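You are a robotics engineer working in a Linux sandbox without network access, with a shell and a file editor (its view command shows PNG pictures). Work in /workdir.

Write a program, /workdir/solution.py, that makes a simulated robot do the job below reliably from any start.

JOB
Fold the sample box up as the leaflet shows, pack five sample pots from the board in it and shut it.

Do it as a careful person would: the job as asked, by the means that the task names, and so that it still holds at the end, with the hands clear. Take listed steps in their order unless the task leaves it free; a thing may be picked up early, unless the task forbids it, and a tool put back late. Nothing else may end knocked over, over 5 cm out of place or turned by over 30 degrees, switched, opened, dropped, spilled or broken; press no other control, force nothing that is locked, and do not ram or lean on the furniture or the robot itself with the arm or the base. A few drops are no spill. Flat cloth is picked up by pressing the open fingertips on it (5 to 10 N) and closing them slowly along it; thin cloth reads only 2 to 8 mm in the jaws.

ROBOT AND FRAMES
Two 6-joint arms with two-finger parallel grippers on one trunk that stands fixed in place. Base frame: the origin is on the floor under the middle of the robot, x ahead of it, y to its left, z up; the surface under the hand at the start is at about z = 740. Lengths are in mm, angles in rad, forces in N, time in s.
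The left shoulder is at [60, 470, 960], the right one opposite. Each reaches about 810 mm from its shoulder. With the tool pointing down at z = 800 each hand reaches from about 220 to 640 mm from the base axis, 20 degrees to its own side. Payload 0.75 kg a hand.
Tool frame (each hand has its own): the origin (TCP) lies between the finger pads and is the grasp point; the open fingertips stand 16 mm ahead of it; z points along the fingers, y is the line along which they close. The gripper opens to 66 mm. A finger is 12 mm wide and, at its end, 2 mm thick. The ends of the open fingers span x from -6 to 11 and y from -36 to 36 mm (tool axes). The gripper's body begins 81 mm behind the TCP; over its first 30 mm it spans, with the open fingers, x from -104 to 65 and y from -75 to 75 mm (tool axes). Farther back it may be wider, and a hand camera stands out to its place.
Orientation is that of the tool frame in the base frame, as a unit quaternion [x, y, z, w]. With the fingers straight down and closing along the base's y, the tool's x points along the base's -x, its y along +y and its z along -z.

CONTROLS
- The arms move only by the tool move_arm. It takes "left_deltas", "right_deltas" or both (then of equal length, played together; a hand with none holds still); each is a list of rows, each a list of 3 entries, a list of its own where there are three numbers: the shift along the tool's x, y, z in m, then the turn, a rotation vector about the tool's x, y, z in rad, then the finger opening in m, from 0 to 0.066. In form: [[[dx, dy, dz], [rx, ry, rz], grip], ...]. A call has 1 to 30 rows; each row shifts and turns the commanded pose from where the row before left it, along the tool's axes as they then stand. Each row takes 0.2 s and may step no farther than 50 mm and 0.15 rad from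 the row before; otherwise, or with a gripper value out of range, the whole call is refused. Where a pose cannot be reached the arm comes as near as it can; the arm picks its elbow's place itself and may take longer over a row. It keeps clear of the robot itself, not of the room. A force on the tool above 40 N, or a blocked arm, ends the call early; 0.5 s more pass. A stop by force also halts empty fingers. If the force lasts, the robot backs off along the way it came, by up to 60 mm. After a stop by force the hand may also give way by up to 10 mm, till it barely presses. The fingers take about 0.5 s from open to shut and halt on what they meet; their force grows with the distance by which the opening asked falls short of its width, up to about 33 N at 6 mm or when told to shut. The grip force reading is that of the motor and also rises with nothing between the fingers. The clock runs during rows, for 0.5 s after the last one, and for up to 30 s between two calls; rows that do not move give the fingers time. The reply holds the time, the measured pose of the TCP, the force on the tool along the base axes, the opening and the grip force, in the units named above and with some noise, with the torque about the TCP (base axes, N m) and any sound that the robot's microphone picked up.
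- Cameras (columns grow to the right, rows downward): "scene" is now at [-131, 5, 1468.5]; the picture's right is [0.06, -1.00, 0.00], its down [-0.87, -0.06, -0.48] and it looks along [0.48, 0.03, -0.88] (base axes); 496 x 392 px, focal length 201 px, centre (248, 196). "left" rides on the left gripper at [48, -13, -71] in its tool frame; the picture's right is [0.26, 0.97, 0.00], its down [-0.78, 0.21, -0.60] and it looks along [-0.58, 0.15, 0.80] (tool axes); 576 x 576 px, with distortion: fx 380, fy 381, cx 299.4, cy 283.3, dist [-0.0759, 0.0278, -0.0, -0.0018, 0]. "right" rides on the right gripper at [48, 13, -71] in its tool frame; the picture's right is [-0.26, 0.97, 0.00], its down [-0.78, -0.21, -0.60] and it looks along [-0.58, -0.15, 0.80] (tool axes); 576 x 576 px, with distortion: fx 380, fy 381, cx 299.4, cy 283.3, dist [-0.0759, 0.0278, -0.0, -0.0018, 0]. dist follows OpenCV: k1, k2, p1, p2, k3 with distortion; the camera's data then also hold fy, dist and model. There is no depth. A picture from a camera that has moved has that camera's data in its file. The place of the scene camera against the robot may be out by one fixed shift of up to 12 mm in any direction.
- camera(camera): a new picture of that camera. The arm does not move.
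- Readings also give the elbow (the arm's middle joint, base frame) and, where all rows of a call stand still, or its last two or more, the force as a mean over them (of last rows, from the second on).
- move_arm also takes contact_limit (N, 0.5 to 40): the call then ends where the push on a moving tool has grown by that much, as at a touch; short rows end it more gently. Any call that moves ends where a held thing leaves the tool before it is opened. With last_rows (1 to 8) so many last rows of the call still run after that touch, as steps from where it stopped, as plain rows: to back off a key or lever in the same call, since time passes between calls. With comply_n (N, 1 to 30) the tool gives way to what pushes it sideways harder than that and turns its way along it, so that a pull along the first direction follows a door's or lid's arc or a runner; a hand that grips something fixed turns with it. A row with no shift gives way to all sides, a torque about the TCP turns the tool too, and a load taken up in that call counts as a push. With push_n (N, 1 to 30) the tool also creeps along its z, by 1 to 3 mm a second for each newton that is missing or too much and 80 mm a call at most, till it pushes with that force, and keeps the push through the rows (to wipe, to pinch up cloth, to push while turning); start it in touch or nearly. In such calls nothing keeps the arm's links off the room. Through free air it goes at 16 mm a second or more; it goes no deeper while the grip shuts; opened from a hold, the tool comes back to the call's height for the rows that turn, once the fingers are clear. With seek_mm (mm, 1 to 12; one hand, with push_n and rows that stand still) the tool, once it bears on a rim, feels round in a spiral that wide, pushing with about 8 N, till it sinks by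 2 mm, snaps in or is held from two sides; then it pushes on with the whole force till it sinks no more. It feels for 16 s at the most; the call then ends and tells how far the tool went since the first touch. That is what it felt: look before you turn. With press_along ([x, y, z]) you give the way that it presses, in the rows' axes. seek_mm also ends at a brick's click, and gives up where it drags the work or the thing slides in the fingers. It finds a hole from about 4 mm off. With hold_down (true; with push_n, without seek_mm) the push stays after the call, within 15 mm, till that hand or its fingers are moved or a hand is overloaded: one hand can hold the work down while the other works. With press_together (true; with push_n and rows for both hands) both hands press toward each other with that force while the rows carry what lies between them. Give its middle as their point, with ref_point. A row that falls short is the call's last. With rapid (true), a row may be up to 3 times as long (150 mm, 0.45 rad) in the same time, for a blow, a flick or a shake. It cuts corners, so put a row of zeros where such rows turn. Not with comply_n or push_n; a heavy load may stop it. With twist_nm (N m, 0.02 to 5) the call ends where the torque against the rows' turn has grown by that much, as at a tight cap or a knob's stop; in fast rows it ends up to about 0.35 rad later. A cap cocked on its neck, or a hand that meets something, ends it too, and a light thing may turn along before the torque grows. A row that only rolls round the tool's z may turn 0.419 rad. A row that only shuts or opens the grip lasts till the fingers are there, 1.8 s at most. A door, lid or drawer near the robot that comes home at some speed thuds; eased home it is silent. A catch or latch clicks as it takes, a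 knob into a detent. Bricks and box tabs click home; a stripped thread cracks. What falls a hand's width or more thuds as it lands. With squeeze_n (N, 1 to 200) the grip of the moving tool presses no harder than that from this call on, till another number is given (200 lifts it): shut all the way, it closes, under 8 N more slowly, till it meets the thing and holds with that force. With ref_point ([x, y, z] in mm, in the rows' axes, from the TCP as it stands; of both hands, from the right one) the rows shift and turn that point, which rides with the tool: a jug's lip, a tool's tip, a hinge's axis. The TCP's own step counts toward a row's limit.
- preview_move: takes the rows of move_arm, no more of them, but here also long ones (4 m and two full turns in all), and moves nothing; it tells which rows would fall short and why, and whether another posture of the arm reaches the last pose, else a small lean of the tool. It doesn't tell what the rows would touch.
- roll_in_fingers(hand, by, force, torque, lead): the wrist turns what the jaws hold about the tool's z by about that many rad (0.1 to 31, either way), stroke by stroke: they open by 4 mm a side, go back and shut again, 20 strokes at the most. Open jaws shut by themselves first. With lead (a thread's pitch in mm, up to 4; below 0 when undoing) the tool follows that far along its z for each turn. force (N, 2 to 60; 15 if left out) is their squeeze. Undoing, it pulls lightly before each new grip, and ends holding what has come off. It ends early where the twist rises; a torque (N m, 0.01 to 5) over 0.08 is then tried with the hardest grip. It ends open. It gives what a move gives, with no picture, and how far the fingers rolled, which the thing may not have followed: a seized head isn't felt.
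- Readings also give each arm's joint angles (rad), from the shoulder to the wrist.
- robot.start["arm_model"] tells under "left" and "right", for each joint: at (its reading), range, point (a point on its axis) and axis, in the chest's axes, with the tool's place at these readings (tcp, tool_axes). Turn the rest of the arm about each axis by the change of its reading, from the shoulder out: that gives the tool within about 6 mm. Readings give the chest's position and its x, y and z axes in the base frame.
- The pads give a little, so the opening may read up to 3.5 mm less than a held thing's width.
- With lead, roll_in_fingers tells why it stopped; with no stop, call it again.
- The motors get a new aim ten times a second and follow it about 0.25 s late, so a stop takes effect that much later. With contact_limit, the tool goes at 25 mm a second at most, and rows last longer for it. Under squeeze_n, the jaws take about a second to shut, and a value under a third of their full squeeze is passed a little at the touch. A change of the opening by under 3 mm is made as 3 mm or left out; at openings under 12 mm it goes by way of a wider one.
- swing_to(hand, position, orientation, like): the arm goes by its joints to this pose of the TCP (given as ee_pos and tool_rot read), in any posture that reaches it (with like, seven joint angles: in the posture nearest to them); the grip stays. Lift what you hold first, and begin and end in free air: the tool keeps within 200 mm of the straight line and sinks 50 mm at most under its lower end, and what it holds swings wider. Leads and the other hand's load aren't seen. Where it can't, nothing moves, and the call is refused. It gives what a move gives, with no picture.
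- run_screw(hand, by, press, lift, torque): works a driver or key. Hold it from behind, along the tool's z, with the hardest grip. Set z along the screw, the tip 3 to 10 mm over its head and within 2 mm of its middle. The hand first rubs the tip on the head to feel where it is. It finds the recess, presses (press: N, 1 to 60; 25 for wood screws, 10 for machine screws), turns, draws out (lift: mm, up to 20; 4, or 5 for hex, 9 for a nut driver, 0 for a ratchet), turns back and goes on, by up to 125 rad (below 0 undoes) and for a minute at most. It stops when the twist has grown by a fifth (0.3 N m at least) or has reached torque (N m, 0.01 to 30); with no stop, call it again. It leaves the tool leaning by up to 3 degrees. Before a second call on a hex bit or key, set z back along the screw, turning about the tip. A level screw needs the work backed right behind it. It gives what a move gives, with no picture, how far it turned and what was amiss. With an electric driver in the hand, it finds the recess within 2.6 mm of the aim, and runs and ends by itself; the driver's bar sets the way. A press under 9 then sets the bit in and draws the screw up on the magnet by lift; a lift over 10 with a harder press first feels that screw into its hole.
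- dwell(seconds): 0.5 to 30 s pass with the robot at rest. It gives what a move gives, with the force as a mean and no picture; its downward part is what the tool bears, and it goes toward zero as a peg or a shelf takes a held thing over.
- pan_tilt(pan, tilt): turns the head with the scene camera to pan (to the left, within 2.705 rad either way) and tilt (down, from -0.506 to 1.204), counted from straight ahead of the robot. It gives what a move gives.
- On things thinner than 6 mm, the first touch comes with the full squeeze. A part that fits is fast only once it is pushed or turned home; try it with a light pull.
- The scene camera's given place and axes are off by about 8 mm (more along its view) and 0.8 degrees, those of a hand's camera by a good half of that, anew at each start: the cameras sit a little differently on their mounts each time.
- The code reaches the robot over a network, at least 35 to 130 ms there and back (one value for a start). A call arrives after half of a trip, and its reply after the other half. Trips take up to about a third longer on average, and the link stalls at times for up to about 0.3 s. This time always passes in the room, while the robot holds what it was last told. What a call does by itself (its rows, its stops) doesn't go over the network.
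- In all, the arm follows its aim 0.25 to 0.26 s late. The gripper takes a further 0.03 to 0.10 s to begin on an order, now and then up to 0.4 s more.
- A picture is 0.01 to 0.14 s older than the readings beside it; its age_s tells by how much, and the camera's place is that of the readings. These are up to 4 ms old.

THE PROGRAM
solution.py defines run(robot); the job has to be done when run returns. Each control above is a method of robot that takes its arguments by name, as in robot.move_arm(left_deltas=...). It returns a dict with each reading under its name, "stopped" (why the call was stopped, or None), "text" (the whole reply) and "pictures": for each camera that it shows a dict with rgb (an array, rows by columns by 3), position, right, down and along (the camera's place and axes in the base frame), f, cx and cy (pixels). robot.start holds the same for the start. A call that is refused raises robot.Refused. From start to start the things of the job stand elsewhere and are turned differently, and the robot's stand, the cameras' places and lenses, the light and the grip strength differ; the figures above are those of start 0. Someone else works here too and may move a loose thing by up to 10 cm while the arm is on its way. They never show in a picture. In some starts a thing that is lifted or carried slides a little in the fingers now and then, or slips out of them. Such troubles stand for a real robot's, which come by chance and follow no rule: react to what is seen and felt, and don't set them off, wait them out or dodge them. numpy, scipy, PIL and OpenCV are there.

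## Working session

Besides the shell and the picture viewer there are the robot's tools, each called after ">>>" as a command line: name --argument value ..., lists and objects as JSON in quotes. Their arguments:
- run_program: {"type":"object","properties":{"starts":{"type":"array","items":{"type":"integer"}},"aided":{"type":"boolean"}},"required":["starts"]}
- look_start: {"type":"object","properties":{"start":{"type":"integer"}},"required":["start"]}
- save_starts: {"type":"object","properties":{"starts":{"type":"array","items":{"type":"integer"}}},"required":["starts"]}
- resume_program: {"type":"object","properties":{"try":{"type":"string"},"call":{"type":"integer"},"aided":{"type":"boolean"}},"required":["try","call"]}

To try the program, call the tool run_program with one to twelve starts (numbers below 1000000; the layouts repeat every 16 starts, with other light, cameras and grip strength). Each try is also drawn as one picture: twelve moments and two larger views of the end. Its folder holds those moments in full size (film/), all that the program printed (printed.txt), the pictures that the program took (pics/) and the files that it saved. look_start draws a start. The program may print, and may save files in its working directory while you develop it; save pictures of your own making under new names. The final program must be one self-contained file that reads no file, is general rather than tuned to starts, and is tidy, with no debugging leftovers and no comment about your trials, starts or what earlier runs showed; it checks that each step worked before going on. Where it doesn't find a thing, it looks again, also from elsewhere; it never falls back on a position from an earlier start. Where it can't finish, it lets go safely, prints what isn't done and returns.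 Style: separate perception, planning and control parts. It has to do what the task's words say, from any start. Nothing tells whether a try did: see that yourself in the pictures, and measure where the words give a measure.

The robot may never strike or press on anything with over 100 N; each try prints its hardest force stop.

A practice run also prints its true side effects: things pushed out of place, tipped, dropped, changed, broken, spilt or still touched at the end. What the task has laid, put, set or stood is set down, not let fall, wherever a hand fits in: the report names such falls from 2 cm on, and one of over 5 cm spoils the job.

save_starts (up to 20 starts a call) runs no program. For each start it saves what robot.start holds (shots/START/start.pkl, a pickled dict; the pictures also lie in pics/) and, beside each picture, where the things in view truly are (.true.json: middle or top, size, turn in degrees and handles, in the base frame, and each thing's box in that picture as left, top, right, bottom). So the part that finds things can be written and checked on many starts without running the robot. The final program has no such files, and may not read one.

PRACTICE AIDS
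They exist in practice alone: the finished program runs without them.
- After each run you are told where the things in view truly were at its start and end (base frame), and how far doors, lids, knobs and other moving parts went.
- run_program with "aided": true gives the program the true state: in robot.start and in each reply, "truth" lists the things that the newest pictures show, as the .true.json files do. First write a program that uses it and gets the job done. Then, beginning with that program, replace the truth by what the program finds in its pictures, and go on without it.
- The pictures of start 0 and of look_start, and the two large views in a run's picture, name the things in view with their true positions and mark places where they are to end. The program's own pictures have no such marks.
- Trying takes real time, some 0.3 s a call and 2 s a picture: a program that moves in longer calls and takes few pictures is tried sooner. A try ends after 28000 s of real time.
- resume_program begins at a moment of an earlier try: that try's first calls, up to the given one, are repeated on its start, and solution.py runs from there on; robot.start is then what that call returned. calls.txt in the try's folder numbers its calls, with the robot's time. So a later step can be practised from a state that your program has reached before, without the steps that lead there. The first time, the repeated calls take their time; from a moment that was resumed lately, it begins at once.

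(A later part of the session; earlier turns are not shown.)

```bash
cd /workdir; sed -n 1,330p src/e_job.py
```

```text
# ======================================================================================================================
# The job: looking after the world
# ======================================================================================================================

WELL_SEEN, SEEN, MOVED = 0.6, 0.45, 15.0


class Astray(Trouble):
    """A thing is not where it was; nothing has been touched."""


class Bench:
    """Keeps the picture of the world up to date, and moves the hands about in it."""

    def __init__(self, robot):
        self.rig, self.world = Rig(robot), None

    def travel(self, hand, joints, grip, laden=False):
        rig = self.rig
        rig.regain_step(hand)
        route = plan_travel(hand, rig.joints(hand), joints, max(grip, rig.gap(hand)), self.world, rig.balls(OTHER[hand]), laden)
        if not rig.follow_joints(hand, route, grip, carrying=laden):
            raise Trouble(f'the {hand} arm was stopped on its way: {rig.reading["stopped"]}')

    def park(self, hand):
        if np.abs(self.rig.joints(hand) - park_joints(hand))[:3].max() > 0.1:
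            self.travel(hand, park_joints(hand), self.rig.servo[hand].grip)

    def reach(self, hand, stroke, laden=False):
        """Travels to where a stroke begins."""
        joints = solve_arm(hand, stroke.tcp[0] - self.rig.calibration[hand].shift, stroke.rot[0])
        self.travel(hand, joints, stroke.grip[0], laden)

    def withdraw(self, hand):
        """Wherever a hand is at work, it opens a little and draws back along its fingers."""
        rig = self.rig
        now, gap = rig.pose(hand), rig.gap(hand)
        if now.tip[0, 2] < TABLE_Z + 180 and now.rot[0, 2, 2] < 0:
            gaps = np.minimum(gap + np.array([3, 6, 10, 14, 18]), FULL_GAP)
            opened = replace(now[[0] * 5], gap=gaps, grip=gaps).shifted(vectors(0, 0, [0, 1, 2, 3, 4]))
            away = opened + opened.onward(80 * unit(Z - now.rot[0, :, 2]), 12)
            rig.follow(hand, away[:max(1, np.argmin(np.r_[rig.within_reach(hand, away), False]))])

    def view(self, hand, points, distance, taken=()):
        rig = self.rig
        joints = plan_view(hand, rig.calibration[hand].seat, points, distance, self.world, rig.balls(OTHER[hand]),
                           rig.joints(hand), taken)
        if joints is None:
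            raise Trouble(f'the {hand} camera cannot be brought over the place')
        self.travel(hand, joints, FULL_GAP)
        return rig.picture(hand)

    def survey(self):
        """Finds all things, and calibrates arms and cameras on the flat blank, which must lie still meanwhile."""
        rig = self.rig
        for hand in HANDS:
            rig.regain_step(hand)
            rig.follow_joints(hand, park_joints(hand)[None], FULL_GAP)
        for pan in (None, None, 0.25, -0.2, 0.0):
            if pan is not None:
                rig.call('pan_tilt', pan=pan, tilt=1.05)
            rig.forget_calibration()
            scene = rig.picture('scene')
            blank = find_blank(scene)
            self.world = blank and find_world(scene, blank.box)
            if self.world and self.calibrate_on(blank, scene):
                scene = rig.picture('scene')
                box, share = fit_box(scene, blank.box, ())
                self.note('survey', share, apart(box, blank.box))
                self.world = find_world(scene, blank.box)
                if self.world and share > SEEN and apart(box, blank.box) < 5:
                    return
        raise Trouble('the blank and the board are not to be found')

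    def calibrate_on(self, blank, scene):
        views = [scene]
        for hand in HANDS:
            taken = []
            for distance in (330, 260, 260, 300):
                view = self.view(hand, blank.box.rim(50), distance, taken)
                if not taken:
                    find_mount(view)
                taken.append(view)
                if match_view(view, blank, self.world.fixtures()) > WELL_SEEN:
                    views.append(view)
                    calibrate(views, blank)
            self.park(hand)
            self.note('views', len(views))
            if sum(view.camera == hand for view in views) < 3:
                return False
        return True

    def sight(self, view, reach=0, sweep=0, in_doubt=(), held=()):
        screens = [*self.world.screens(), *held]
        if reach:
            return find_box(view, self.world.box, screens, reach, sweep, in_doubt)
        return fit_box(view, self.world.box, screens)

    def look(self, in_doubt=()):
        """Finds the box anew, and the angles of the panels in doubt; gives the last view and the box as seen in it."""
        hand = min(HANDS, key=lambda hand: np.linalg.norm(SHOULDER[hand] - self.world.box.frame.origin))
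        taken, sights = [], []
        self.park(OTHER[hand])
        while len(sights) < (3 if in_doubt else 1):
            missed = len(taken) - len(sights)
            if missed > 3:
                raise Trouble('the box is not to be seen as it should be')
            if missed % 2 and not sights:
                self.park(hand)
                box, share = self.sight(self.rig.picture('scene'), 130 * (missed + 1) / 2, 60 * missed, in_doubt)
                self.world = self.world.at(box.place) if share > SEEN else self.world
            taken.append(self.view(hand, self.world.box.rim(50), 350, taken))
            box, share = self.sight(taken[-1], 54, 24, in_doubt)
            if share > WELL_SEEN - 0.04 * missed:
                sights.append((taken[-1], box))
                self.world = self.world.at(box.place)
        self.world = self.world.bent(find_angles(sights, self.world.screens(), in_doubt))
        return sights[-1]

    def take_stock(self, false_pots=()):
        """Finds the pots anew: in the box, then in the scene, then with the hands' cameras from all over the table."""
        def add(view, middle, reach):
            for x, y, _ in find_pots(view, middle, reach, CARD * 2, 0.5):
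                known = [*self.world.pots, *false_pots]
                if (len(self.world.pots) + len(self.world.packed) < POT_COUNT and self.world.may_stand(x, y)
                        and all(np.hypot(x - other[0], y - other[1]) > POT_RADIUS for other in known)):
                    self.world.pots.append(self.world.foot(x, y))

        view, frame = self.look()[0], self.world.box.frame
        packed = [frame.into(foot)[:2] for foot in find_pots(view, frame.origin[:2], (100, 100), CARD) if self.world.in_box(foot)]
        self.world = replace(self.world, pots=[], packed=packed)
        for hand in HANDS:
            self.park(hand)
        scene = self.rig.picture('scene')
        self.world.board = refind_board(scene, self.world.board)
        add(scene, *SEARCHED)
        for x, y in [self.world.board[:2], frame.origin[:2], *grid((330, 560), (-200, 50, 300, 520))]:
            if len(self.world.pots) + len(self.world.packed) >= POT_COUNT:
                break
            hand = 'left' if y > 0 else 'right'
            self.park(OTHER[hand])
            add(self.view(hand, vectors(*(grid((-90, 90), (-90, 90)) + (x, y)).T, TABLE_Z), 350), (x, y), (190, 190))
        self.note('stock', len(self.world.pots), len(self.world.packed))


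# ======================================================================================================================
# The job: the steps
# ======================================================================================================================

SETTING_TIME, ONE_CARD, HEMMED, JAMMED, POT_HELD = 6.0, (1.0, 5.0), (2.4, 4.4), 22.0, (32.0, 46.0)


class Hands(Bench):
    """Does single steps as they were planned, and feels whether they work."""

    def placed(self, plan):
        frame = self.world.box.frame @ plan.way.frame
        return {name: stroke.placed(frame) for name, stroke in plan.way.strokes.items()}

    def confirm(self, hand, held=()):
        """From where the hand is, and past what it holds, sees that the box is still there, and just where."""
        view = self.rig.picture(hand)
        box, share = self.sight(view, held=held)
        if share < WELL_SEEN:
            box, share = max((box, share), self.sight(view, 40, 16, held=held), key=lambda found: found[1])
        if share < SEEN or apart(box, self.world.box) > 2 * MOVED:
            raise Astray('the box is not where it was')
        self.world = self.world.at(box.place)

    def begin(self, plan):
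        """Brings the hands to their work, and gives the strokes for where the box is then seen to be."""
        rig, other = self.rig, OTHER[plan.hand]
        self.park(other)
        self.reach(plan.hand, self.placed(plan)['descend'])
        if plan.hold:
            self.reach(other, plan.hold.shifted(70 * Z))
        self.confirm(plan.hand)
        if plan.hold:
            rig.move(other, plan.hold.shifted(70 * Z).onward(-58 * Z, 20))
            rig.press(other, plan.hold, 20)
        return self.placed(plan)

    def let_go(self, plan):
        if plan.hold:
            self.rig.move(OTHER[plan.hand], plan.hold + plan.hold.onward(70 * Z, 15))
            self.park(OTHER[plan.hand])

    def expect(self, hand, least, most, complaint):
        self.note(complaint[:14], self.rig.gap(hand))
        if not least <= self.rig.gap(hand) <= most:
            raise Trouble(complaint)

    def level(self, plan, strokes):
        """Seats one fingertip after the other; gives the strokes, turned by as much as the hand was out of level."""
        rig, hand = self.rig, plan.hand
        axis = (self.world.box.frame @ plan.way.frame).rot[:, 1]
        rig.move(hand, strokes['descend'])
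        for _ in range(3):
            rig.press(hand, strokes['outer seat'], SEAT_PUSH)
            bias = -rig.touch(hand, strokes['inner seat']) / SEAT_LEVER
            self.note('seat', np.degrees(bias))
            strokes = {name: stroke.turned(from_rotvec(bias * axis)) for name, stroke in strokes.items()}
            if abs(np.degrees(bias)) < SEAT_ROCK / 2:
                return strokes
        raise Trouble('the fingers do not come to stand level')

    def pump(self, hand, pinch, rock, ease, squeeze):
        """One lift of a flap; tells whether its edge stayed on the finger."""
        self.rig.move(hand, pinch, squeeze_n=squeeze)
        pinched = self.rig.gap(hand)
        self.rig.move(hand, rock)
        self.rig.wait(1.5)
        held = self.rig.gap(hand) > rock.grip[-1] + 2.5
        self.note('rock', pinched - pinch.gap[-1], self.rig.gap(hand) - rock.gap[-1])
        self.rig.move(hand, ease)
        return held

    def prise(self, plan, strokes, angle):
        """Lifts a flap off the table, from the angle that it has."""
        rig, hand, lifts = self.rig, plan.hand, plan.way.lifts
        axis = (self.world.box.frame @ plan.way.frame).rot[:, 1]
        for number in range(np.searchsorted([*lifts[1:], lifts[-1] + 14], angle + 3), len(lifts)):
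            pinch, rock, ease = (strokes[f'{name} {number}'] for name in ('pinch', 'rock', 'ease'))
            if number > 2:
                rig.move(hand, pinch, squeeze_n=11)
                if rig.gap(hand) < pinch.grip[-1] + 4:
                    return
                pinch = pinch[-1]
            if not self.pump(hand, pinch, rock, ease, 11) and not number:
                lower = from_rotvec(np.radians(-0.5) * axis)
                if not self.pump(hand, pinch.turned(lower), rock.turned(lower), ease, 16):
                    raise Trouble('the edge keeps slipping off the finger')

    def fold_flap(self, plan, step):
        rig, hand = self.rig, plan.hand
        strokes = self.level(plan, self.begin(plan))
        self.prise(plan, strokes, self.world.box.angles[step.panels[0]])
        rig.move(hand, strokes['fork'])
        rig.move(hand, strokes['shut'], squeeze_n=25)
        self.expect(hand, *ONE_CARD, 'the flap is not between the fingers')
        rig.move(hand, strokes['fold'])
        rig.wait(SETTING_TIME)
        self.expect(hand, *ONE_CARD, 'the flap has left the fingers')
        rig.move(hand, strokes['return'])
        if 'crease' in strokes:
            rig.move(hand, strokes['part'])
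            rig.press(hand, strokes['anchor'], 18)
            rig.move(hand, strokes['crease'], squeeze_n=25)
            rig.wait(SETTING_TIME)
            self.note('peak')
        rig.move(hand, strokes['leave'])

    def fold_hem(self, plan, step):
        rig, hand = self.rig, plan.hand
        strokes = self.level(plan, self.begin(plan))
        self.prise(plan, strokes, self.world.box.angles['wall top'])
        rig.move(hand, strokes['close'], squeeze_n=13)
        self.expect(hand, ONE_CARD[0], JAMMED, 'the fingers do not close in on the wall top')
        rig.move(hand, strokes['first hem'], squeeze_n=20)
        rig.wait(2)
        self.note('first hem', rig.gap(hand))
        rig.move(hand, strokes['first ease'])
        for turns in range(1, 5):
            rig.move(hand, strokes['shut'], squeeze_n=30)
            rig.move(hand, strokes['hem'])
            rig.wait(3)
            gap = rig.gap(hand)
            self.note('hem', gap)
            rig.move(hand, strokes['ease'])
            if turns > 1 and gap < HEMMED[1]:
                break
        rig.move(hand, strokes['leave'])
        if gap < HEMMED[0]:
            raise Trouble('the wall top has not come along')

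    def fold_ear(self, plan, step):
        rig, hand = self.rig, plan.hand
        strokes = self.begin(plan)
        first = int(np.searchsorted([end - 25 for _, _, end, _ in EAR_SWEEPS[:-1]], self.world.box.angles[step.panels[0]]))
        for sweep in range(first, len(EAR_SWEEPS)):
            if sweep == first:
                rig.move(hand, strokes[f'anchor {sweep}'][[0] * 3].shifted(vectors(0, 0, [75, 45, 15])))
            rig.press(hand, strokes[f'anchor {sweep}'], 16)
            rig.move(hand, strokes[f'sweep {sweep}'], squeeze_n=20)
            rig.wait(SETTING_TIME / (len(EAR_SWEEPS) - sweep))
            self.expect(hand, ONE_CARD[0], JAMMED, 'the ear has not come along')
            rig.move(hand, strokes[f'return {sweep}'])

    def fold_wall(self, plan, step):
        rig, hand = self.rig, plan.hand
        strokes = self.begin(plan)
        rig.move(hand, strokes['descend'] + strokes['hold'], squeeze_n=25)
        self.expect(hand, *ONE_CARD, 'the wall is not between the fingers')
        rig.move(hand, strokes['leave'])

    def fold_front(self, plan, step):
        rig, hand = self.rig, plan.hand
        strokes = self.level(plan, self.begin(plan))
        self.prise(plan, strokes, self.world.box.angles['front wall'])
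        rig.move(hand, strokes['stand'])
        rig.wait(SETTING_TIME)
        self.note('stood')
        rig.move(hand, strokes['rear'])
        clicks = rig.clicks
        rig.move(hand, strokes['roll'], squeeze_n=200)
        self.note('rolled')
        rig.move(hand, strokes['squeeze'])
        self.note('squeezed', rig.gap(hand))
        for shears in range(1, 7):
            rig.move(hand, strokes['shear'])
            self.note('sheared', rig.gap(hand))
            rig.move(hand, strokes['regrip'])
            if shears > 2 and rig.clicks > clicks + 1:
                break
        rig.move(hand, strokes['leave'])
        self.let_go(plan)
        if rig.clicks == clicks:
            raise Trouble('the tabs have not clicked')

    def fold_back(self, plan, step):
        rig, hand = self.rig, plan.hand
        strokes = self.begin(plan)
        rig.move(hand, strokes['descend'] + strokes['hold'], squeeze_n=12)
        self.expect(hand, *ONE_CARD, 'the wing is not between the fingers')
        rig.move(hand, strokes['rise'])
        rig.wait(SETTING_TIME)
        self.expect(hand, *ONE_CARD, 'the wing has left the fingers')
        rig.move(hand, strokes['sink'] + strokes['leave'])
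```

```bash
cd /workdir; sed -n 331,560p src/e_job.py; cat dev/x8.py; cat ed.py
```

```text
        self.let_go(plan)

    def fold_lid(self, plan, step):
        rig, back, front = self.rig, plan.hand, plan.partner.hand
        tucking = self.begin(plan.partner)
        self.reach(back, self.placed(plan)['descend'])
        self.confirm(back)
        sweeping = self.placed(plan)
        rig.move(front, tucking['descend'])
        rig.move(back, sweeping['descend'] + sweeping['sweep'])
        self.note('swept')
        for name in ('take', 'push', 'tuck', 'slip', 'press'):
            rig.move(front, tucking[name])
            self.note(name, rig.force(front) @ self.world.box.frame.rot)
        rig.wait(SETTING_TIME)
        rig.move(front, tucking['leave'])
        rig.move(back, sweeping['leave'])
        rig.wait(SETTING_TIME)

    def slide(self, plan, places):
        """Takes hold of the box and moves it through these places."""
        rig, hand = self.rig, plan.hand
        strokes = self.begin(plan)
        home = self.world.box.frame.inverse()
        rig.move(hand, strokes['descend'])
        if plan.way.touching:
            rig.move(hand, strokes['hold'], squeeze_n=25)
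            self.expect(hand, *ONE_CARD, 'the wall is not between the fingers')
            held = strokes['hold'][-1].shifted(2 * Z)
        else:
            rig.press(hand, strokes['hold'], 12)
            held = strokes['hold']
        path = [held.placed(on_table(place) @ home) for place in places[1:]]
        path = sum(path[1:], path[0])
        if not plan.way.touching:
            path = path.pushing(6 * unit(np.diff(path.tip, axis=0, prepend=held.tip)) - 12 * Z)
        self.world = self.world.at(places[len(places) // 2])
        rig.move(hand, path)
        self.world = self.world.at(places[-1])
        rig.move(hand, self.placed(plan)['leave'])

    def spot_pot(self, hand, foot):
        """Where the pot truly stands that is expected at this foot, or None."""
        seen = find_pots(self.rig.picture(hand), foot[:2], (24, 24), foot[2] - TABLE_Z)
        return seen[0] if seen else None

    def pick(self, plan):
        rig, hand = self.rig, plan.hand
        self.park(OTHER[hand])
        self.reach(hand, plan.pick.shifted(plan.start + HOVER * Z))
        foot = self.spot_pot(hand, plan.start)
        if foot is None:
            raise Astray('a pot is not where it was')
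        self.note('pot', foot - plan.start)
        self.world = self.world.without(plan.start)
        pick = plan.pick.shifted(foot)
        rig.move(hand, pick.shifted(HOVER * Z).onward(-HOVER * Z, 20))
        rig.move(hand, replace(pick, grip=np.zeros(1))[[0] * 5], squeeze_n=15)
        self.expect(hand, *POT_HELD, 'the pot is not between the fingers')
        return foot

    def set_down(self, hand, pose):
        """Lowers the held pot from above, till the hand has this pose, and lets go of it."""
        held = replace(pose, grip=np.zeros(1))
        self.rig.move(hand, held.shifted(HOVER * Z).onward((8 - HOVER) * Z, 18) + held.shifted(8 * Z).onward(-10 * Z, 3.5), carrying=True)
        self.rig.move(hand, pose[[0] * 3] + pose.onward(HOVER * Z, 20))

    def carry(self, plan):
        """A pot that cannot be taken to its goal is put back."""
        rig, hand, box = self.rig, plan.hand, self.world.box
        home, goal = plan.pick.shifted(self.pick(plan)), plan.goal
        try:
            rig.move(hand, replace(home, grip=np.zeros(1)).onward(HOVER * Z, 16), carrying=True)
            self.reach(hand, replace(plan.place, grip=np.zeros(1)).shifted(goal + HOVER * Z), laden=True)
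            if self.world.in_box(goal):
                self.confirm(hand, [pot_solid(goal + HOVER * Z, 4)])
                goal = self.world.box.frame.out(box.frame.into(goal))
            self.expect(hand, *POT_HELD, 'the pot has slipped')
        except Trouble:
            rig.wait(1)
            if rig.gap(hand) > POT_HELD[0]:
                self.reach(hand, replace(home, grip=np.zeros(1)).shifted(HOVER * Z), laden=True)
                self.set_down(hand, home)
            raise
        self.set_down(hand, plan.place.shifted(goal))
        foot = self.spot_pot(hand, goal)
        if foot is None:
            raise Trouble('the pot does not stand where it was put')
        self.note('stands', foot - goal)
        if self.world.in_box(foot):
            self.world.packed.append(self.world.box.frame.into(foot)[:2])
        else:
            self.world.pots.append(foot)


# ======================================================================================================================
# The job: order, checks and second tries
# ======================================================================================================================

MOST_TROUBLES = 25


class Job(Hands):
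    def __init__(self, robot):
        super().__init__(robot)
        self.done, self.spent, self.troubles = set(), [], 0

    def work(self):
        self.survey()
        self.fold(FOLDING, CLOSING)
        self.pack()
        self.fold(CLOSING)

    def left_undone(self):
        steps = [step.name for step in sum(FOLDING, [])] + ['pots'] + [step.name for step in sum(CLOSING, [])]
        return [name for name in steps if name not in self.done]

    def agenda(self, groups):
        return [group for group in ([step for step in group if step.name not in self.done] for group in groups) if group]

    def fold(self, groups, later=()):
        """Works through groups of steps; those of one group may come in any order."""
        while self.agenda(groups):
            plan = step = None
            try:
                plan, step = self.next_step(self.agenda([*groups, *later]))
                self.mark_before(plan, step)
                getattr(self, 'fold_' + step.kind)(plan, step)
                before = self.world.box
                self.world = self.world.bent(step.result)
                _, seen = self.look()
                if not step.holds(seen) or apart(seen, before) > 2 * MOVED:
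                    raise Trouble(f'the {step.name} may not have stayed')
            except Trouble as trouble:
                touched = plan is not None and not isinstance(trouble, Astray)
                if touched:
                    self.spent.append(plan.way)
                self.recover(trouble, step.panels if touched else ())
                if not touched or not step.holds(self.world.box):
                    continue
            self.done.add(step.name)
            self.mark(step.name)

    def pack(self):
        """Packs the pots, where the lid is to be shut if the box can be taken there, and counts them."""
        false_pots, placed = [], False
        while 'pots' not in self.done:
            plan = None
            try:
                self.take_stock(false_pots)
                if len(self.world.packed) >= POT_COUNT:
                    self.done.add('pots')
                elif not placed:
                    placed = True
                    self.move_box(CLOSING)
                self.mark('before pots')
                while len(self.world.packed) < POT_COUNT:
                    plan = plan_packing(self.world)
                    if plan is None:
                        placed = False
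                        raise Trouble('no pot is in sight and in reach')
                    self.carry(plan)
            except Trouble as trouble:
                if plan and str(trouble).startswith('a pot is not'):
                    false_pots = false_pots[-1:] + [plan.start]
                self.recover(trouble)
        self.mark('pots')

    def recover(self, trouble, in_doubt=()):
        """Takes the hands away and finds the box anew; gives up when there has been too much trouble."""
        while True:
            self.note('TROUBLE', str(trouble))
            self.troubles += 1
            if self.troubles > MOST_TROUBLES:
                raise trouble
            try:
                for hand in HANDS:
                    self.withdraw(hand)
                self.look(in_doubt)
                self.note('found', *[self.world.box.angles[name] for name in in_doubt])
                return
            except Trouble as more:
                trouble = more

    def next_step(self, agenda):
        """A plan for one of the steps that are due, after moving the box if that makes room for it."""
        for least in (GOOD_ROOM, -np.inf):
            plans = [(choose([way for way in step.ways if way not in self.spent] or step.ways, self.world, AMPLE - 5)
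                      or choose(step.ways, self.world), step) for step in agenda[0]]
            plans = [(plan, step) for plan, step in plans if plan and plan.merit >= least]
            if plans:
                return max(plans, key=lambda entry: entry[0].merit)
            self.move_box(agenda)
        raise Trouble(f'the {agenda[0][0].name} cannot be reached')

    def move_box(self, agenda):
        path = plan_station(self.world, agenda)
        self.note('station', *([] if path is None else [path[-1]]))
        while path is not None and len(path) > 1:
            plan, part = plan_slide(self.world, path)
            if not plan:
                return
            self.slide(plan, part)
            self.look()
            if apart(self.world.box, self.world.box.at(part[-1])) > 3 * MOVED:
                raise Trouble('the box has not followed the hand')
            path = path[len(part) - 1:]

    def stand_clear(self):
        for move, hand in itertools.product((self.withdraw, self.park), HANDS) if self.world else ():
            with contextlib.suppress(Trouble):
                move(hand)


def run(robot):
    job = Job(robot)
    try:
        job.work()
    except Trouble as trouble:
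        print(f'Giving up: {trouble}. Not done: {", ".join(job.left_undone())}.')
    finally:
        job.stand_clear()
def run(robot):
    j=Dev(robot);rig=j.rig;j.quiet=True
    try:
        j.survey()
        for name in ('left side','right lid wing','lid flap','right side','left lid wing'):
            plan=choose(flap_ways(name),j.world,AMPLE-5)
            if not plan or plan.merit<2: continue
            hand=plan.hand;L=PANELS[name].length
            r0=plan.way.strokes['seat'].rot[0];flip=int(np.sign(r0[0,1]));lean=float(np.round(np.degrees(np.arcsin(-r0[1,2]))))
            j.world=j.world.at(j.world.box.place)
            st=j.begin(plan);F=j.world.box.frame@plan.way.frame;ax=F.rot[:,1];t0=j.spy.box().frame@plan.way.frame
            print('##',name,hand,'flip',flip,'lean',lean,'merit',round(plan.merit))
            def ang(): return round(j.spy.truth[name]['now'],1)
            def tips(): return [F.into(rig.pose(hand,s).tip[0]) for s in (flip,-flip)]
            rig.move(hand,st['descend']);seat=lambda t:Stroke.of_tip(vectors(-61,0,0),hand_rot(0,t,lean,flip),66,-flip,force=-14*Z).placed(F)
            rig.press(hand,seat(-5.5),14);log=[]
            for t in (-5.5,-4.5,-3.5,-2.5,-1.5,-.5,.5):
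                rig.move(hand,seat(t));i,o=tips();log.append((t,o[2],i[2]-3,rig.torque(hand)@ax,rig.force(hand)[2]))
            log=np.array(log)
            for k,n,d in ((1,'zo',2),(2,'zi',2),(3,'T',2),(4,'F',0)): print('   ',n,' '.join(f'{v:6.{d}f}' for v in log[:,k]))
            a,b=log[1,1],log[-2,2];bias=-np.degrees((b-a)/60);print('    bias',round(bias,2))
            rig.calibration[hand].shift=rig.calibration[hand].shift-Z*b;rig.servo[hand].aim=rig.read_joints(hand)
            def trial(c,sq=11,push=20):
                now=j.spy.box().frame@plan.way.frame;Fn=F@t0.inverse()@now;x0=now.origin
                g0=L+5;gaps=np.r_[66,ramp(66,g0,5),[g0]*3];tl=-np.degrees(np.arcsin((3-c)/gaps))+bias
                pinch=Stroke.of_tip(vectors(5,0,3),hand_rot(0,tl,lean,flip),gaps,flip,np.where(gaps>g0,gaps,g0-9),-push*Z).placed(Fn)
                rock=Stroke.of_tip(vectors(5,0,3),hand_rot(0,tl[-1]+np.array([.3,.6,1,1.5,2.2,3.2,5,8,8]),lean,flip),g0,flip,g0-9,-push*Z).placed(Fn)
                rig.move(hand,pinch[[0,0]].pushing(0).shifted(4*Z)+pinch[[0,0]]+pinch,squeeze_n=sq);g1=rig.gap(hand)-g0
                rig.move(hand,rock);g2=rig.gap(hand)-g0;an=ang();f=rig.force(hand)[2]
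                rig.move(hand,replace(rock[[6,4,4]],grip=np.array([g0-9,g0+3,66.])).pushing(LIGHT_PUSH)+pinch[[0,0]].pushing(0).shifted(4*Z))
                print(f'    c {c:4.1f} sq {sq} P {push}: gap {g1:5.1f} {g2:5.1f} ang {an:4.1f} F {f:3.0f} moved {(F.rot.T@((j.spy.box().frame@plan.way.frame).origin-x0))[0]:4.1f}')
            for c in (.6,1.0,1.4,1.8,.2,-.2,-.6): trial(c)
            trial(1.4,7);trial(1.4,16)
            now=rig.pose(hand);rig.move(hand,now.onward(70*Z,20));j.look()
    except Exception: fail()
    finally: j.save()
def sub(f,a,b,n=1):
    f={'A':'src/a_base.py','B':'src/b_vision.py','C':'src/c_plan.py','D':'src/d_control.py','J':'src/e_job.py','H':'dev/h.py'}.get(f,f)
    s=open(f).read(); assert s.count(a)>=1,(f,a); assert n==0 or s.count(a)==1,('many',f,a); open(f,'w').write(s.replace(a,b))
def between(f,a,b,new):
    f={'A':'src/a_base.py','B':'src/b_vision.py','C':'src/c_plan.py','D':'src/d_control.py','J':'src/e_job.py','H':'dev/h.py'}.get(f,f)
    s=open(f).read(); assert s.count(a)==1,(f,a,s.count(a)); i=s.index(a); j=s.index(b,i+1); open(f,'w').write(s[:i]+new+s[j:])
```

```bash
cd /workdir; for s in 1 6 9 12; do echo "#### $s"; awk '/== before wall top/{f=1} f{print} /== wall top|TROUBLE/{if(f) exit}' runs/089_start$s/out.txt | cut -c1-130; done; ls dev tmp | tr '\n' ' '
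```

```text
#### 1
== before wall top call 207 t 546 405,176,-147 
   fit 210 l 0 0.82 [-2.9 -1.1 -0.4] 
   seat 0.3 | 405,176,-147 
   rock -2.5 -6.6 | 405,176,-147 WT:22 IW:20
   rock -2.9 -3.5 | 406,175,-147 WT:20 IW:37
   rock -4.8 -6.6 | 406,176,-147 WT:16 IW:51
   rock -6.6 -9.0 | 406,176,-147 IW:61
   the fingers do 6.1 | 405,177,-147 WT:19 IW:72
   first hem 5.5 | 405,177,-147 WT:41 IW:85
   hem 4.6 | 404,179,-147 WT:69 IW:71
   hem 4.6 | 403,181,-147 WT:77 IW:62
   hem 4.2 | 404,180,-147 WT:87 IW:52
   fit 252 l 54 0.86 [-1.4 -1.  -0.6] WT:+6 IW:-8
== wall top call 252 t 660 405,178,-147 WT:48 IW:46
#### 6
== before wall top call 225 t 597 441,282,103 RS:85
   fit 228 l 0 0.84 [ 4.4 -3.4 -0.6] 
   seat 0.0 | 441,282,103 
   rock -2.3 -9.9 | 438,282,103 WT:2
   rock -8.2 -7.5 | 436,282,103 WT:17 IW:23
   rock -4.4 -8.0 | 435,281,102 WT:12 IW:38
   rock -8.3 -7.8 | 433,281,102 WT:8 IW:51
   rock -8.6 -9.5 | 434,282,102 IW:59
   STOP 255 move_arm stopped in row 11 (left hand): the held thing left the tool; the commanded pose is now the
   the fingers do 3.8 | 435,281,103 WT:11 IW:74
   first hem 2.1 | 435,281,103 WT:18 IW:103
   hem 1.8 | 434,281,103 WT:24
   hem 1.8 | 437,281,103 WT:19 IW:111
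   TROUBLE the wall top has not come along | 435,281,103 WT:7 IW:64
#### 9
== before wall top call 225 t 613 417,286,94 
   fit 228 l 0 0.77 [-0.9  0.4  0.7] LS:+7
   seat 0.4 | 417,286,94 
   rock -1.7 -11.7 | 416,286,94 
   rock -8.4 -7.5 | 414,286,94 WT:13 IW:28
   rock -3.2 -4.4 | 414,285,94 WT:8 IW:47
   rock -7.9 -7.5 | 411,285,94 WT:4 IW:54
   the fingers do 39.0 | 400,284,96 WT:-0 IW:30
   TROUBLE the fingers do not close in on the wall top | 400,284,96 
#### 12
== before wall top call 208 t 565 444,336,163 
   fit 211 l 0 0.81 [-7.1  4.5  0.5] LFE:+7 LBE:+6
   seat -0.5 | 444,336,163 
   rock -2.8 -6.8 | 444,336,163 WT:26 IW:15
   rock -2.2 -1.8 | 443,335,163 WT:28 IW:21
   rock -2.5 -2.3 | 443,335,163 IW:31
   rock -2.4 -3.3 | 443,335,163 WT:24 IW:41
   rock -3.5 -5.3 | 444,335,164 WT:21 IW:53
   rock -5.3 -8.2 | 444,336,164 WT:17 IW:63
   rock -9.6 -12.0 | 444,336,164 IW:69
   the fingers do 5.5 | 444,336,164 IW:67
   first hem 2.0 | 444,336,164 WT:25 IW:98
   hem 1.8 | 443,334,164 WT:33 IW:96
   hem 1.8 | 443,333,164 IW:97
   TROUBLE the wall top has not come along | 442,332,164 WT:12 IW:56
dev: ab.py collect.py e1.py e10.py e2.py e3.py e4.py e5.py e6.py e7.py e8.py e9.py full.py h.py lib0.py lib1.py x1.py x2.py x3.py x4.py x5.py x6.py x7.py x8.py  tmp: S.py a.png b.png c1.py fit004.pkl fit4.pkl l0.png l1.py l2.py lf.py lf2.py o1 o2 p1.py p2.py p3.py p3.txt p3a.txt p4.py p5.py pl.py plot.py poses_086_start1.pkl poses_086_start12.pkl poses_086_start6.pkl pv.py q.py s0.png s1.py scenes0.png scenes1.png src_v1 src_v2 src_v3 src_v4 src_v5 src_v6 src_v7 t0.py t1.py t2.py top.py w1.py w2.py w3.py w4.py why.py 
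```

```bash
cd /workdir; cat src/b_vision.py | sed -n 1,330p
```

```text
# ======================================================================================================================
# Perception: models of the things are laid over the pictures and moved until their edges match
# ======================================================================================================================

# How the logarithms of red, green and blue rise from the surroundings into a thing; UNKNOWN takes any change.
CARD_TONE, BOARD_TONE, WHITE_TONE, UNKNOWN = np.array([[-1.2, 3.4, -1.2], [-3, 6.3, -3], [0, 0, 0.8], [0, 0, 0]])
ANY_TONES = np.array([[0, 1, 0], [-1, 2, -1], [1.5, 0, -1.5]], np.float32)
CLEAR_EDGE = 0.2
JOINT_DOUBT = np.radians([0.5, 1.2, 1.5, 2.0, 3.0, 2.0])
MOUNT_DOUBT = {'scene': (8, 8, 8, 0.8, 0.8, 0.8), 'left': (4, 4, 4, 0.3, 0.3, 0.3), 'right': (4, 4, 4, 0.3, 0.3, 0.3)}
POSE_DOUBT = (0.8, 0.8, 0.8, 0.2, 0.2, 0.2)
SEARCHED = (440, 0), (250, 560)


@dataclass
class Calibration:
    """Where a camera is said to sit on its hand, and how the arm and the camera differ from what is said."""
    seat: Frame = None
    joints: np.ndarray = field(default_factory=lambda: np.zeros(6))
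    shift: np.ndarray = field(default_factory=lambda: np.zeros(3))
    mount: np.ndarray = field(default_factory=lambda: np.zeros(6))


def read_pose(reading, hand):
    return np.array(reading[hand + '_ee_pos'], float), Rotation.from_quat(reading[hand + '_tool_rot']).as_matrix()


def read_joints(reading, hand):
    return solve_arm(hand, *read_pose(reading, hand))


def read_gap(reading, hand):
    return float(np.clip(reading[hand + '_finger_gap'], 0, FULL_GAP))


def read_camera(picture):
    axes = Rotation.from_matrix(np.column_stack([picture['right'], picture['down'], picture['along']]))
    return Frame(np.array(picture['position'], float), axes.as_matrix())


def first_calibrations(start):
    seats = {hand: Frame(*read_pose(start, hand)).inverse() @ read_camera(start['pictures'][hand]) for hand in HANDS}
    return {camera: Calibration(seats.get(camera)) for camera in ('scene',) + HANDS}


class View:
    """One picture and the place of the camera that took it."""

    def __init__(self, camera, picture, reading, calibrations):
        self.camera, self.calibrations = camera, calibrations
        self.tones = np.log(cv2.GaussianBlur(picture['rgb'].astype(np.float32), (0, 0), 0.8) + 10)
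        self.focal = np.array([picture['f'], picture.get('fy', picture['f'])])
        self.centre = np.array([picture['cx'], picture['cy']])
        self.distortion = np.array(picture.get('dist', np.zeros(5)), float)
        self.joints = {hand: read_joints(reading, hand) for hand in HANDS}
        self.gaps = {hand: read_gap(reading, hand) for hand in HANDS}
        self.mounted = calibrations[camera].seat or read_camera(picture)
        if camera in HANDS:
            tool = read_camera(picture) @ self.mounted.inverse()
            self.joints[camera] = solve_arm(camera, tool.origin, tool.rot)
        self.nudge = np.zeros(6)
        self.blind = self.find_blind()

    def carrier(self):
        """The true frame of the hand that carries the camera."""
        if self.camera not in HANDS:
            return Frame.flat(0, 0, 0)
        calibration = self.calibrations[self.camera]
        arm = Arm(self.camera, self.joints[self.camera] + calibration.joints)
        return Frame(arm.tcp + calibration.shift, arm.rot) @ Frame.of_step(self.nudge)

    def frame(self):
        return self.carrier() @ self.mounted @ Frame.of_step(self.calibrations[self.camera].mount)

    def project(self, points):
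        """Pixels of points given in the camera's frame."""
        flat = points[..., :2] / np.maximum(points[..., 2:], 1)
        x, y = flat[..., 0], flat[..., 1]
        k1, k2, p1, p2, _ = self.distortion
        r2 = np.minimum(x * x + y * y, 2.5)
        skew = np.stack([2 * p1 * x * y + p2 * (r2 + 2 * x * x), p1 * (r2 + 2 * y * y) + 2 * p2 * x * y], -1)
        return (flat * (1 + k1 * r2 + k2 * r2 * r2)[..., None] + skew) * self.focal + self.centre

    def rays(self, pixels):
        matrix = np.array([[self.focal[0], 0, self.centre[0]], [0, self.focal[1], self.centre[1]], Z])
        flat = cv2.undistortPoints(np.asarray(pixels, float).reshape(-1, 1, 2), matrix, self.distortion)[:, 0]
        return unit(vectors(*flat.T, 1)) @ self.frame().rot.T

    def find_blind(self, cell=4):
        """The pixels in which the robot itself, or the rim of the picture, is in the way."""
        rows, columns = self.tones.shape[:2]
        grid = np.stack(np.meshgrid(np.arange(cell / 2, columns, cell), np.arange(cell / 2, rows, cell)), -1)
        eye, rays = self.frame().origin, self.rays(grid)
        blind = PLINTH.hides(eye, eye + 1500 * rays, 6)
        for hand in HANDS:
            if hand == self.camera:
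                centres, radii = self.carrier().out(hand_balls(self.gaps[hand])) - eye, HAND_BALLS[:, 3] + 3
                centres, radii = centres[BALL_SIDES != 0], radii[BALL_SIDES != 0]
            else:
                arm = Arm(hand, self.joints[hand] + self.calibrations[hand].joints)
                centres, radii = arm.balls(self.gaps[hand]) - eye, BALL_RADII + 8
            ahead = np.maximum(rays @ centres.T, 0)
            blind |= ((centres ** 2).sum(-1) - ahead ** 2 < radii ** 2).any(-1)
        blind = cv2.resize(blind.reshape(grid.shape[:2]).astype(np.uint8), (columns, rows), interpolation=0)
        return np.pad(blind[3:-3, 3:-3], 3, constant_values=1) > 0

    def index(self, pixels):
        rows, columns = self.blind.shape
        return (np.clip(pixels[..., 1] + 0.5, 0, rows - 1).astype(int),
                np.clip(pixels[..., 0] + 0.5, 0, columns - 1).astype(int))

    def match(self, inner, outer, tone):
        """For each row of pairs of points in the camera's frame, how well the pairs lie across edges."""
        inner, outer = self.index(self.project(inner)), self.index(self.project(outer))
        strength = edge_strength(self.tones[inner] - self.tones[outer], tone) / CLEAR_EDGE
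        return (np.clip(strength - 0.4, -0.4, 1) * ~(self.blind[inner] | self.blind[outer])).mean(-1)


def edge_strength(change, tone):
    strength = (change * tone).sum(-1)
    return strength if tone.any(-1).all() else np.where(tone.any(-1), strength, np.linalg.norm(change @ ANY_TONES.T, axis=-1))


@dataclass
class Edges:
    """Points on the edges of a thing, each with the way along and out of the edge, its tone and the part it is on."""
    points: np.ndarray
    along: np.ndarray
    outward: np.ndarray
    tone: np.ndarray
    part: np.ndarray

    @staticmethod
    def of_outline(corners, step, tone, part=0, closed=True):
        """For corners that run counterclockwise round a flat face."""
        corners = np.asarray(corners, float)
        ends = np.roll(corners, -1, axis=0)
        normal = unit(np.cross(corners - corners[0], ends - corners[0]).sum(0))
        points, along = [], []
        for a, b in zip(corners, ends if closed else ends[:-1]):
            count = int(np.linalg.norm(b - a) / step + 0.3)
            points += [a + (b - a) * (i + 0.5) / count for i in range(count)]
            along += [unit(b - a)] * count
        return Edges(np.array(points), np.array(along), np.cross(along, normal), np.tile(tone, (len(points), 1)),
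                     np.full(len(points), part))

    def __len__(self):
        return len(self.points)

    def __add__(self, other):
        return Edges(*(np.concatenate(pair) for pair in zip(vars(self).values(), vars(other).values())))

    def __getitem__(self, chosen):
        return Edges(*(part[chosen] for part in vars(self).values()))

    def placed(self, frames):
        origins, rots = np.array([f.origin for f in frames])[self.part], np.array([f.rot for f in frames])[self.part]
        return Edges(rotate(rots, self.points) + origins, rotate(rots, self.along), rotate(rots, self.outward),
                     self.tone, np.zeros_like(self.part))


class Shape:
    """A rigid thing on the table, with the numbers that place it: x, y and yaw."""

    def __init__(self, values, outline=None):
        self.values, self.outline = np.array(values, float), outline

    def frames(self, view):
        return [on_table(self.values[:3])]

    def edges(self, view):
        return self.outline


def trace_blank():
    """The edges of all panels, and for each point on a crease the number of the panel that turns about it."""
    def rectangle(xs, ys):
        return vectors(np.take(sorted(xs), (0, 1, 1, 0)), np.take(sorted(ys), (0, 0, 1, 1)), CARD)

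    names, traced, creases = list(PANELS), [], []
    for number, (name, panel) in enumerate(PANELS.items()):
        corners = vectors(*panel.outline.T, CARD)
        if cv2.contourArea(panel.outline.astype(np.float32), oriented=True) < 0:
            corners = corners[::-1]
        edges = Edges.of_outline(corners, 5, CARD_TONE, number)
        crease = np.zeros(len(edges), int)
        for other, neighbour in enumerate(PANELS.values()):
            beyond = (edges.points + 1.2 * edges.outward)[:, :2]
            meets = [cv2.pointPolygonTest(neighbour.outline.astype(np.float32), tuple(p), False) > 0 for p in beyond]
            if other != number:
                crease[meets] = max(number, other)
        if name == 'inner wall':
            on_tab = (np.abs(np.abs(edges.points[:, 0]) - np.mean(TAB_SPAN)) < np.ptp(TAB_SPAN) / 2)
            edges.points[on_tab & (edges.outward[:, 1] < -0.9), 1] -= TAB_LENGTH
        traced.append(edges)
        creases.append(crease)
    for side in (-1, 1):
        slot = Edges.of_outline(rectangle(np.multiply(side, SLOT_SPAN), SLOT_ROW), 4, -CARD_TONE, names.index('base'))
        traced.append(slot)
        creases.append(np.zeros(len(slot), int))
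    return sum(traced[1:], traced[0]), np.concatenate(creases)


BLANK_EDGES, BLANK_CREASES = trace_blank()


class BoxShape(Shape):
    """The box, with the angle of every panel after its place. Panels in doubt, and what hangs on them, are left out."""

    def __init__(self, box, in_doubt=()):
        super().__init__(np.r_[box.place, list(box.angles.values())])
        self.shown = np.array([not set(lineage(name)) & set(in_doubt) for name in PANELS])

    @property
    def box(self):
        return Box(*self.values[:3], dict(zip(list(PANELS)[1:], self.values[3:])))

    def frames(self, view):
        return list(self.box.panel_frames().values())

    def edges(self, view):
        frames, eye = self.frames(view), view.frame().origin
        angles = np.r_[90.0, self.values[3:]]
        marked = (np.abs(angles[BLANK_CREASES]) > 30) & self.shown[BLANK_CREASES] & self.shown[BLANK_EDGES.part]
        edges, creased = BLANK_EDGES[marked], BLANK_CREASES[marked] > 0
        raised = np.array([frame.rot[2, 2] < 0.97 or frame.out(PANELS[name].frame.origin)[2] > TABLE_Z + 8
                           for name, frame in zip(PANELS, frames)])[edges.part]
        edges.tone[raised | creased] = UNKNOWN
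        edges.points[raised, 2] = CARD / 2
        placed = edges.placed(frames)
        near = placed.points + 5 * unit(eye - placed.points)
        hidden = [solid.hides(eye, near) & (edges.part != part)
                  for part, solid in enumerate(self.box.solids().values()) if self.shown[part]]
        return edges[~np.any(hidden, axis=0)]


class PotShape(Shape):
    """A pot, placed by x, y, an idle yaw and the height of its foot over the table."""

    def frames(self, view):
        return [Frame.flat(*self.values[:2], 0, TABLE_Z + self.values[3])]

    def edges(self, view):
        circle = np.linspace(0, 360, 36, endpoint=False)
        outward = vectors(cosd(circle), sind(circle), 0)
        rim = Edges(POT_RADIUS * outward + POT_HEIGHT * Z, np.cross(Z, outward), outward,
                    np.tile(WHITE_TONE, (len(circle), 1)), np.zeros(len(circle), int))
        rim.points[outward @ self.frames(view)[0].into(view.frame().origin) > POT_RADIUS, 2] -= POT_LID
        return rim


class Fingers(Shape):
    """The two open fingers of the hand that carries the camera."""

    def frames(self, view):
        return [view.carrier()]

    def edges(self, view):
        lines = []
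        for side in (-1, 1):
            inner, outer = vectors([-1.14, 9.12], side * (view.gaps[view.camera] / 2 - 0.18), TIP_AHEAD)
            corners = [inner + vectors(-10.2, 2.4 * side, -30), inner, outer, outer + vectors(5, 10.7 * side, -25)]
            lines.append(Edges.of_outline(corners, 1.6, UNKNOWN, closed=False))
        return lines[0] + lines[1]


class Sighting:
    """One thing in one view: where its edges should show, and where edges do show nearby."""

    def __init__(self, view, shape, screens=()):
        self.view, self.shape, self.screens = view, shape, screens

    def visible(self):
        edges = self.shape.edges(self.view)
        points, frame = edges.placed(self.shape.frames(self.view)).points, self.view.frame()
        local = frame.into(points)
        seen = local[:, 2] > 20
        if not isinstance(self.shape, Fingers):
            seen &= ~self.view.blind[self.view.index(self.view.project(local))]
        for solid in self.screens:
            seen &= ~solid.hides(frame.origin, points)
        return edges[seen]

    def pixels(self, offset=0.0):
        points = self.edges.placed(self.shape.frames(self.view)).points
        return self.view.project(self.view.frame().into(points + offset))

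    def measure(self, reach):
        self.edges = self.visible()
        placed, pixels = self.edges.placed(self.shape.frames(self.view)), self.pixels()
        self.normals = unit(self.pixels(placed.along) - pixels)[:, ::-1] * (1, -1)
        self.normals *= np.sign(((self.pixels(placed.outward) - pixels) * self.normals).sum(-1) + 1e-9)[:, None]
        self.found, self.weights = pixels, np.zeros(len(pixels))
        if not len(pixels):
            return
        steps = np.arange(-reach - 1.5, reach + 1.6, 0.5)
        line = (pixels[:, None] + steps[:, None] * self.normals[:, None]).astype(np.float32)
        tones = cv2.remap(self.view.tones, line, None, cv2.INTER_LINEAR, borderMode=cv2.BORDER_REPLICATE)
        strength, steps = edge_strength(tones[:, :-4] - tones[:, 4:], self.edges.tone[:, None]), steps[2:-2]
        best = np.argmax((strength * np.exp(-0.5 * (steps / reach) ** 2))[:, 1:-1], axis=1) + 1
        before, peak, after = (strength[np.arange(len(best)), best + k] for k in (-1, 0, 1))
        between = np.clip((before - after) / np.minimum(before + after - 2 * peak, -1e-6) / 2, -1, 1)
        self.found = pixels + (steps[best] + between / 2)[:, None] * self.normals
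        self.weights = np.clip(2 * peak / CLEAR_EDGE - 0.3, 0, 1)

    def misses(self):
        return ((self.found - self.pixels()) * self.normals).sum(-1)

    def agreement(self):
        """For each visible point of an edge, how far the picture bears it out."""
        self.measure(4)
        return self.weights * (np.abs(self.misses()) < 2.2)


def adjust(sightings, unknowns, reaches):
    """Changes the unknowns, given as (values, expected values, doubts), until the models' edges lie on the pictures'."""
    free = [(values, i, mean, doubt) for values, means, doubts in unknowns
            for i, (mean, doubt) in enumerate(zip(np.broadcast_to(means, len(values)).tolist(), doubts)) if doubt > 0]
    for reach in reaches:
        for sighting in sightings:
            sighting.measure(reach)
        misses, weights = np.concatenate([s.misses() for s in sightings]), np.concatenate([s.weights for s in sightings])
        slopes = np.zeros((len(misses), len(free)))
        for column, (values, i, _, doubt) in enumerate(free):
            values[i] += doubt / 100
            slopes[:, column] = 100 * (misses - np.concatenate([s.misses() for s in sightings]))
            values[i] -= doubt / 100
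        astray, step = np.array([(mean - values[i]) / doubt for values, i, mean, doubt in free]), np.zeros(len(free))
```

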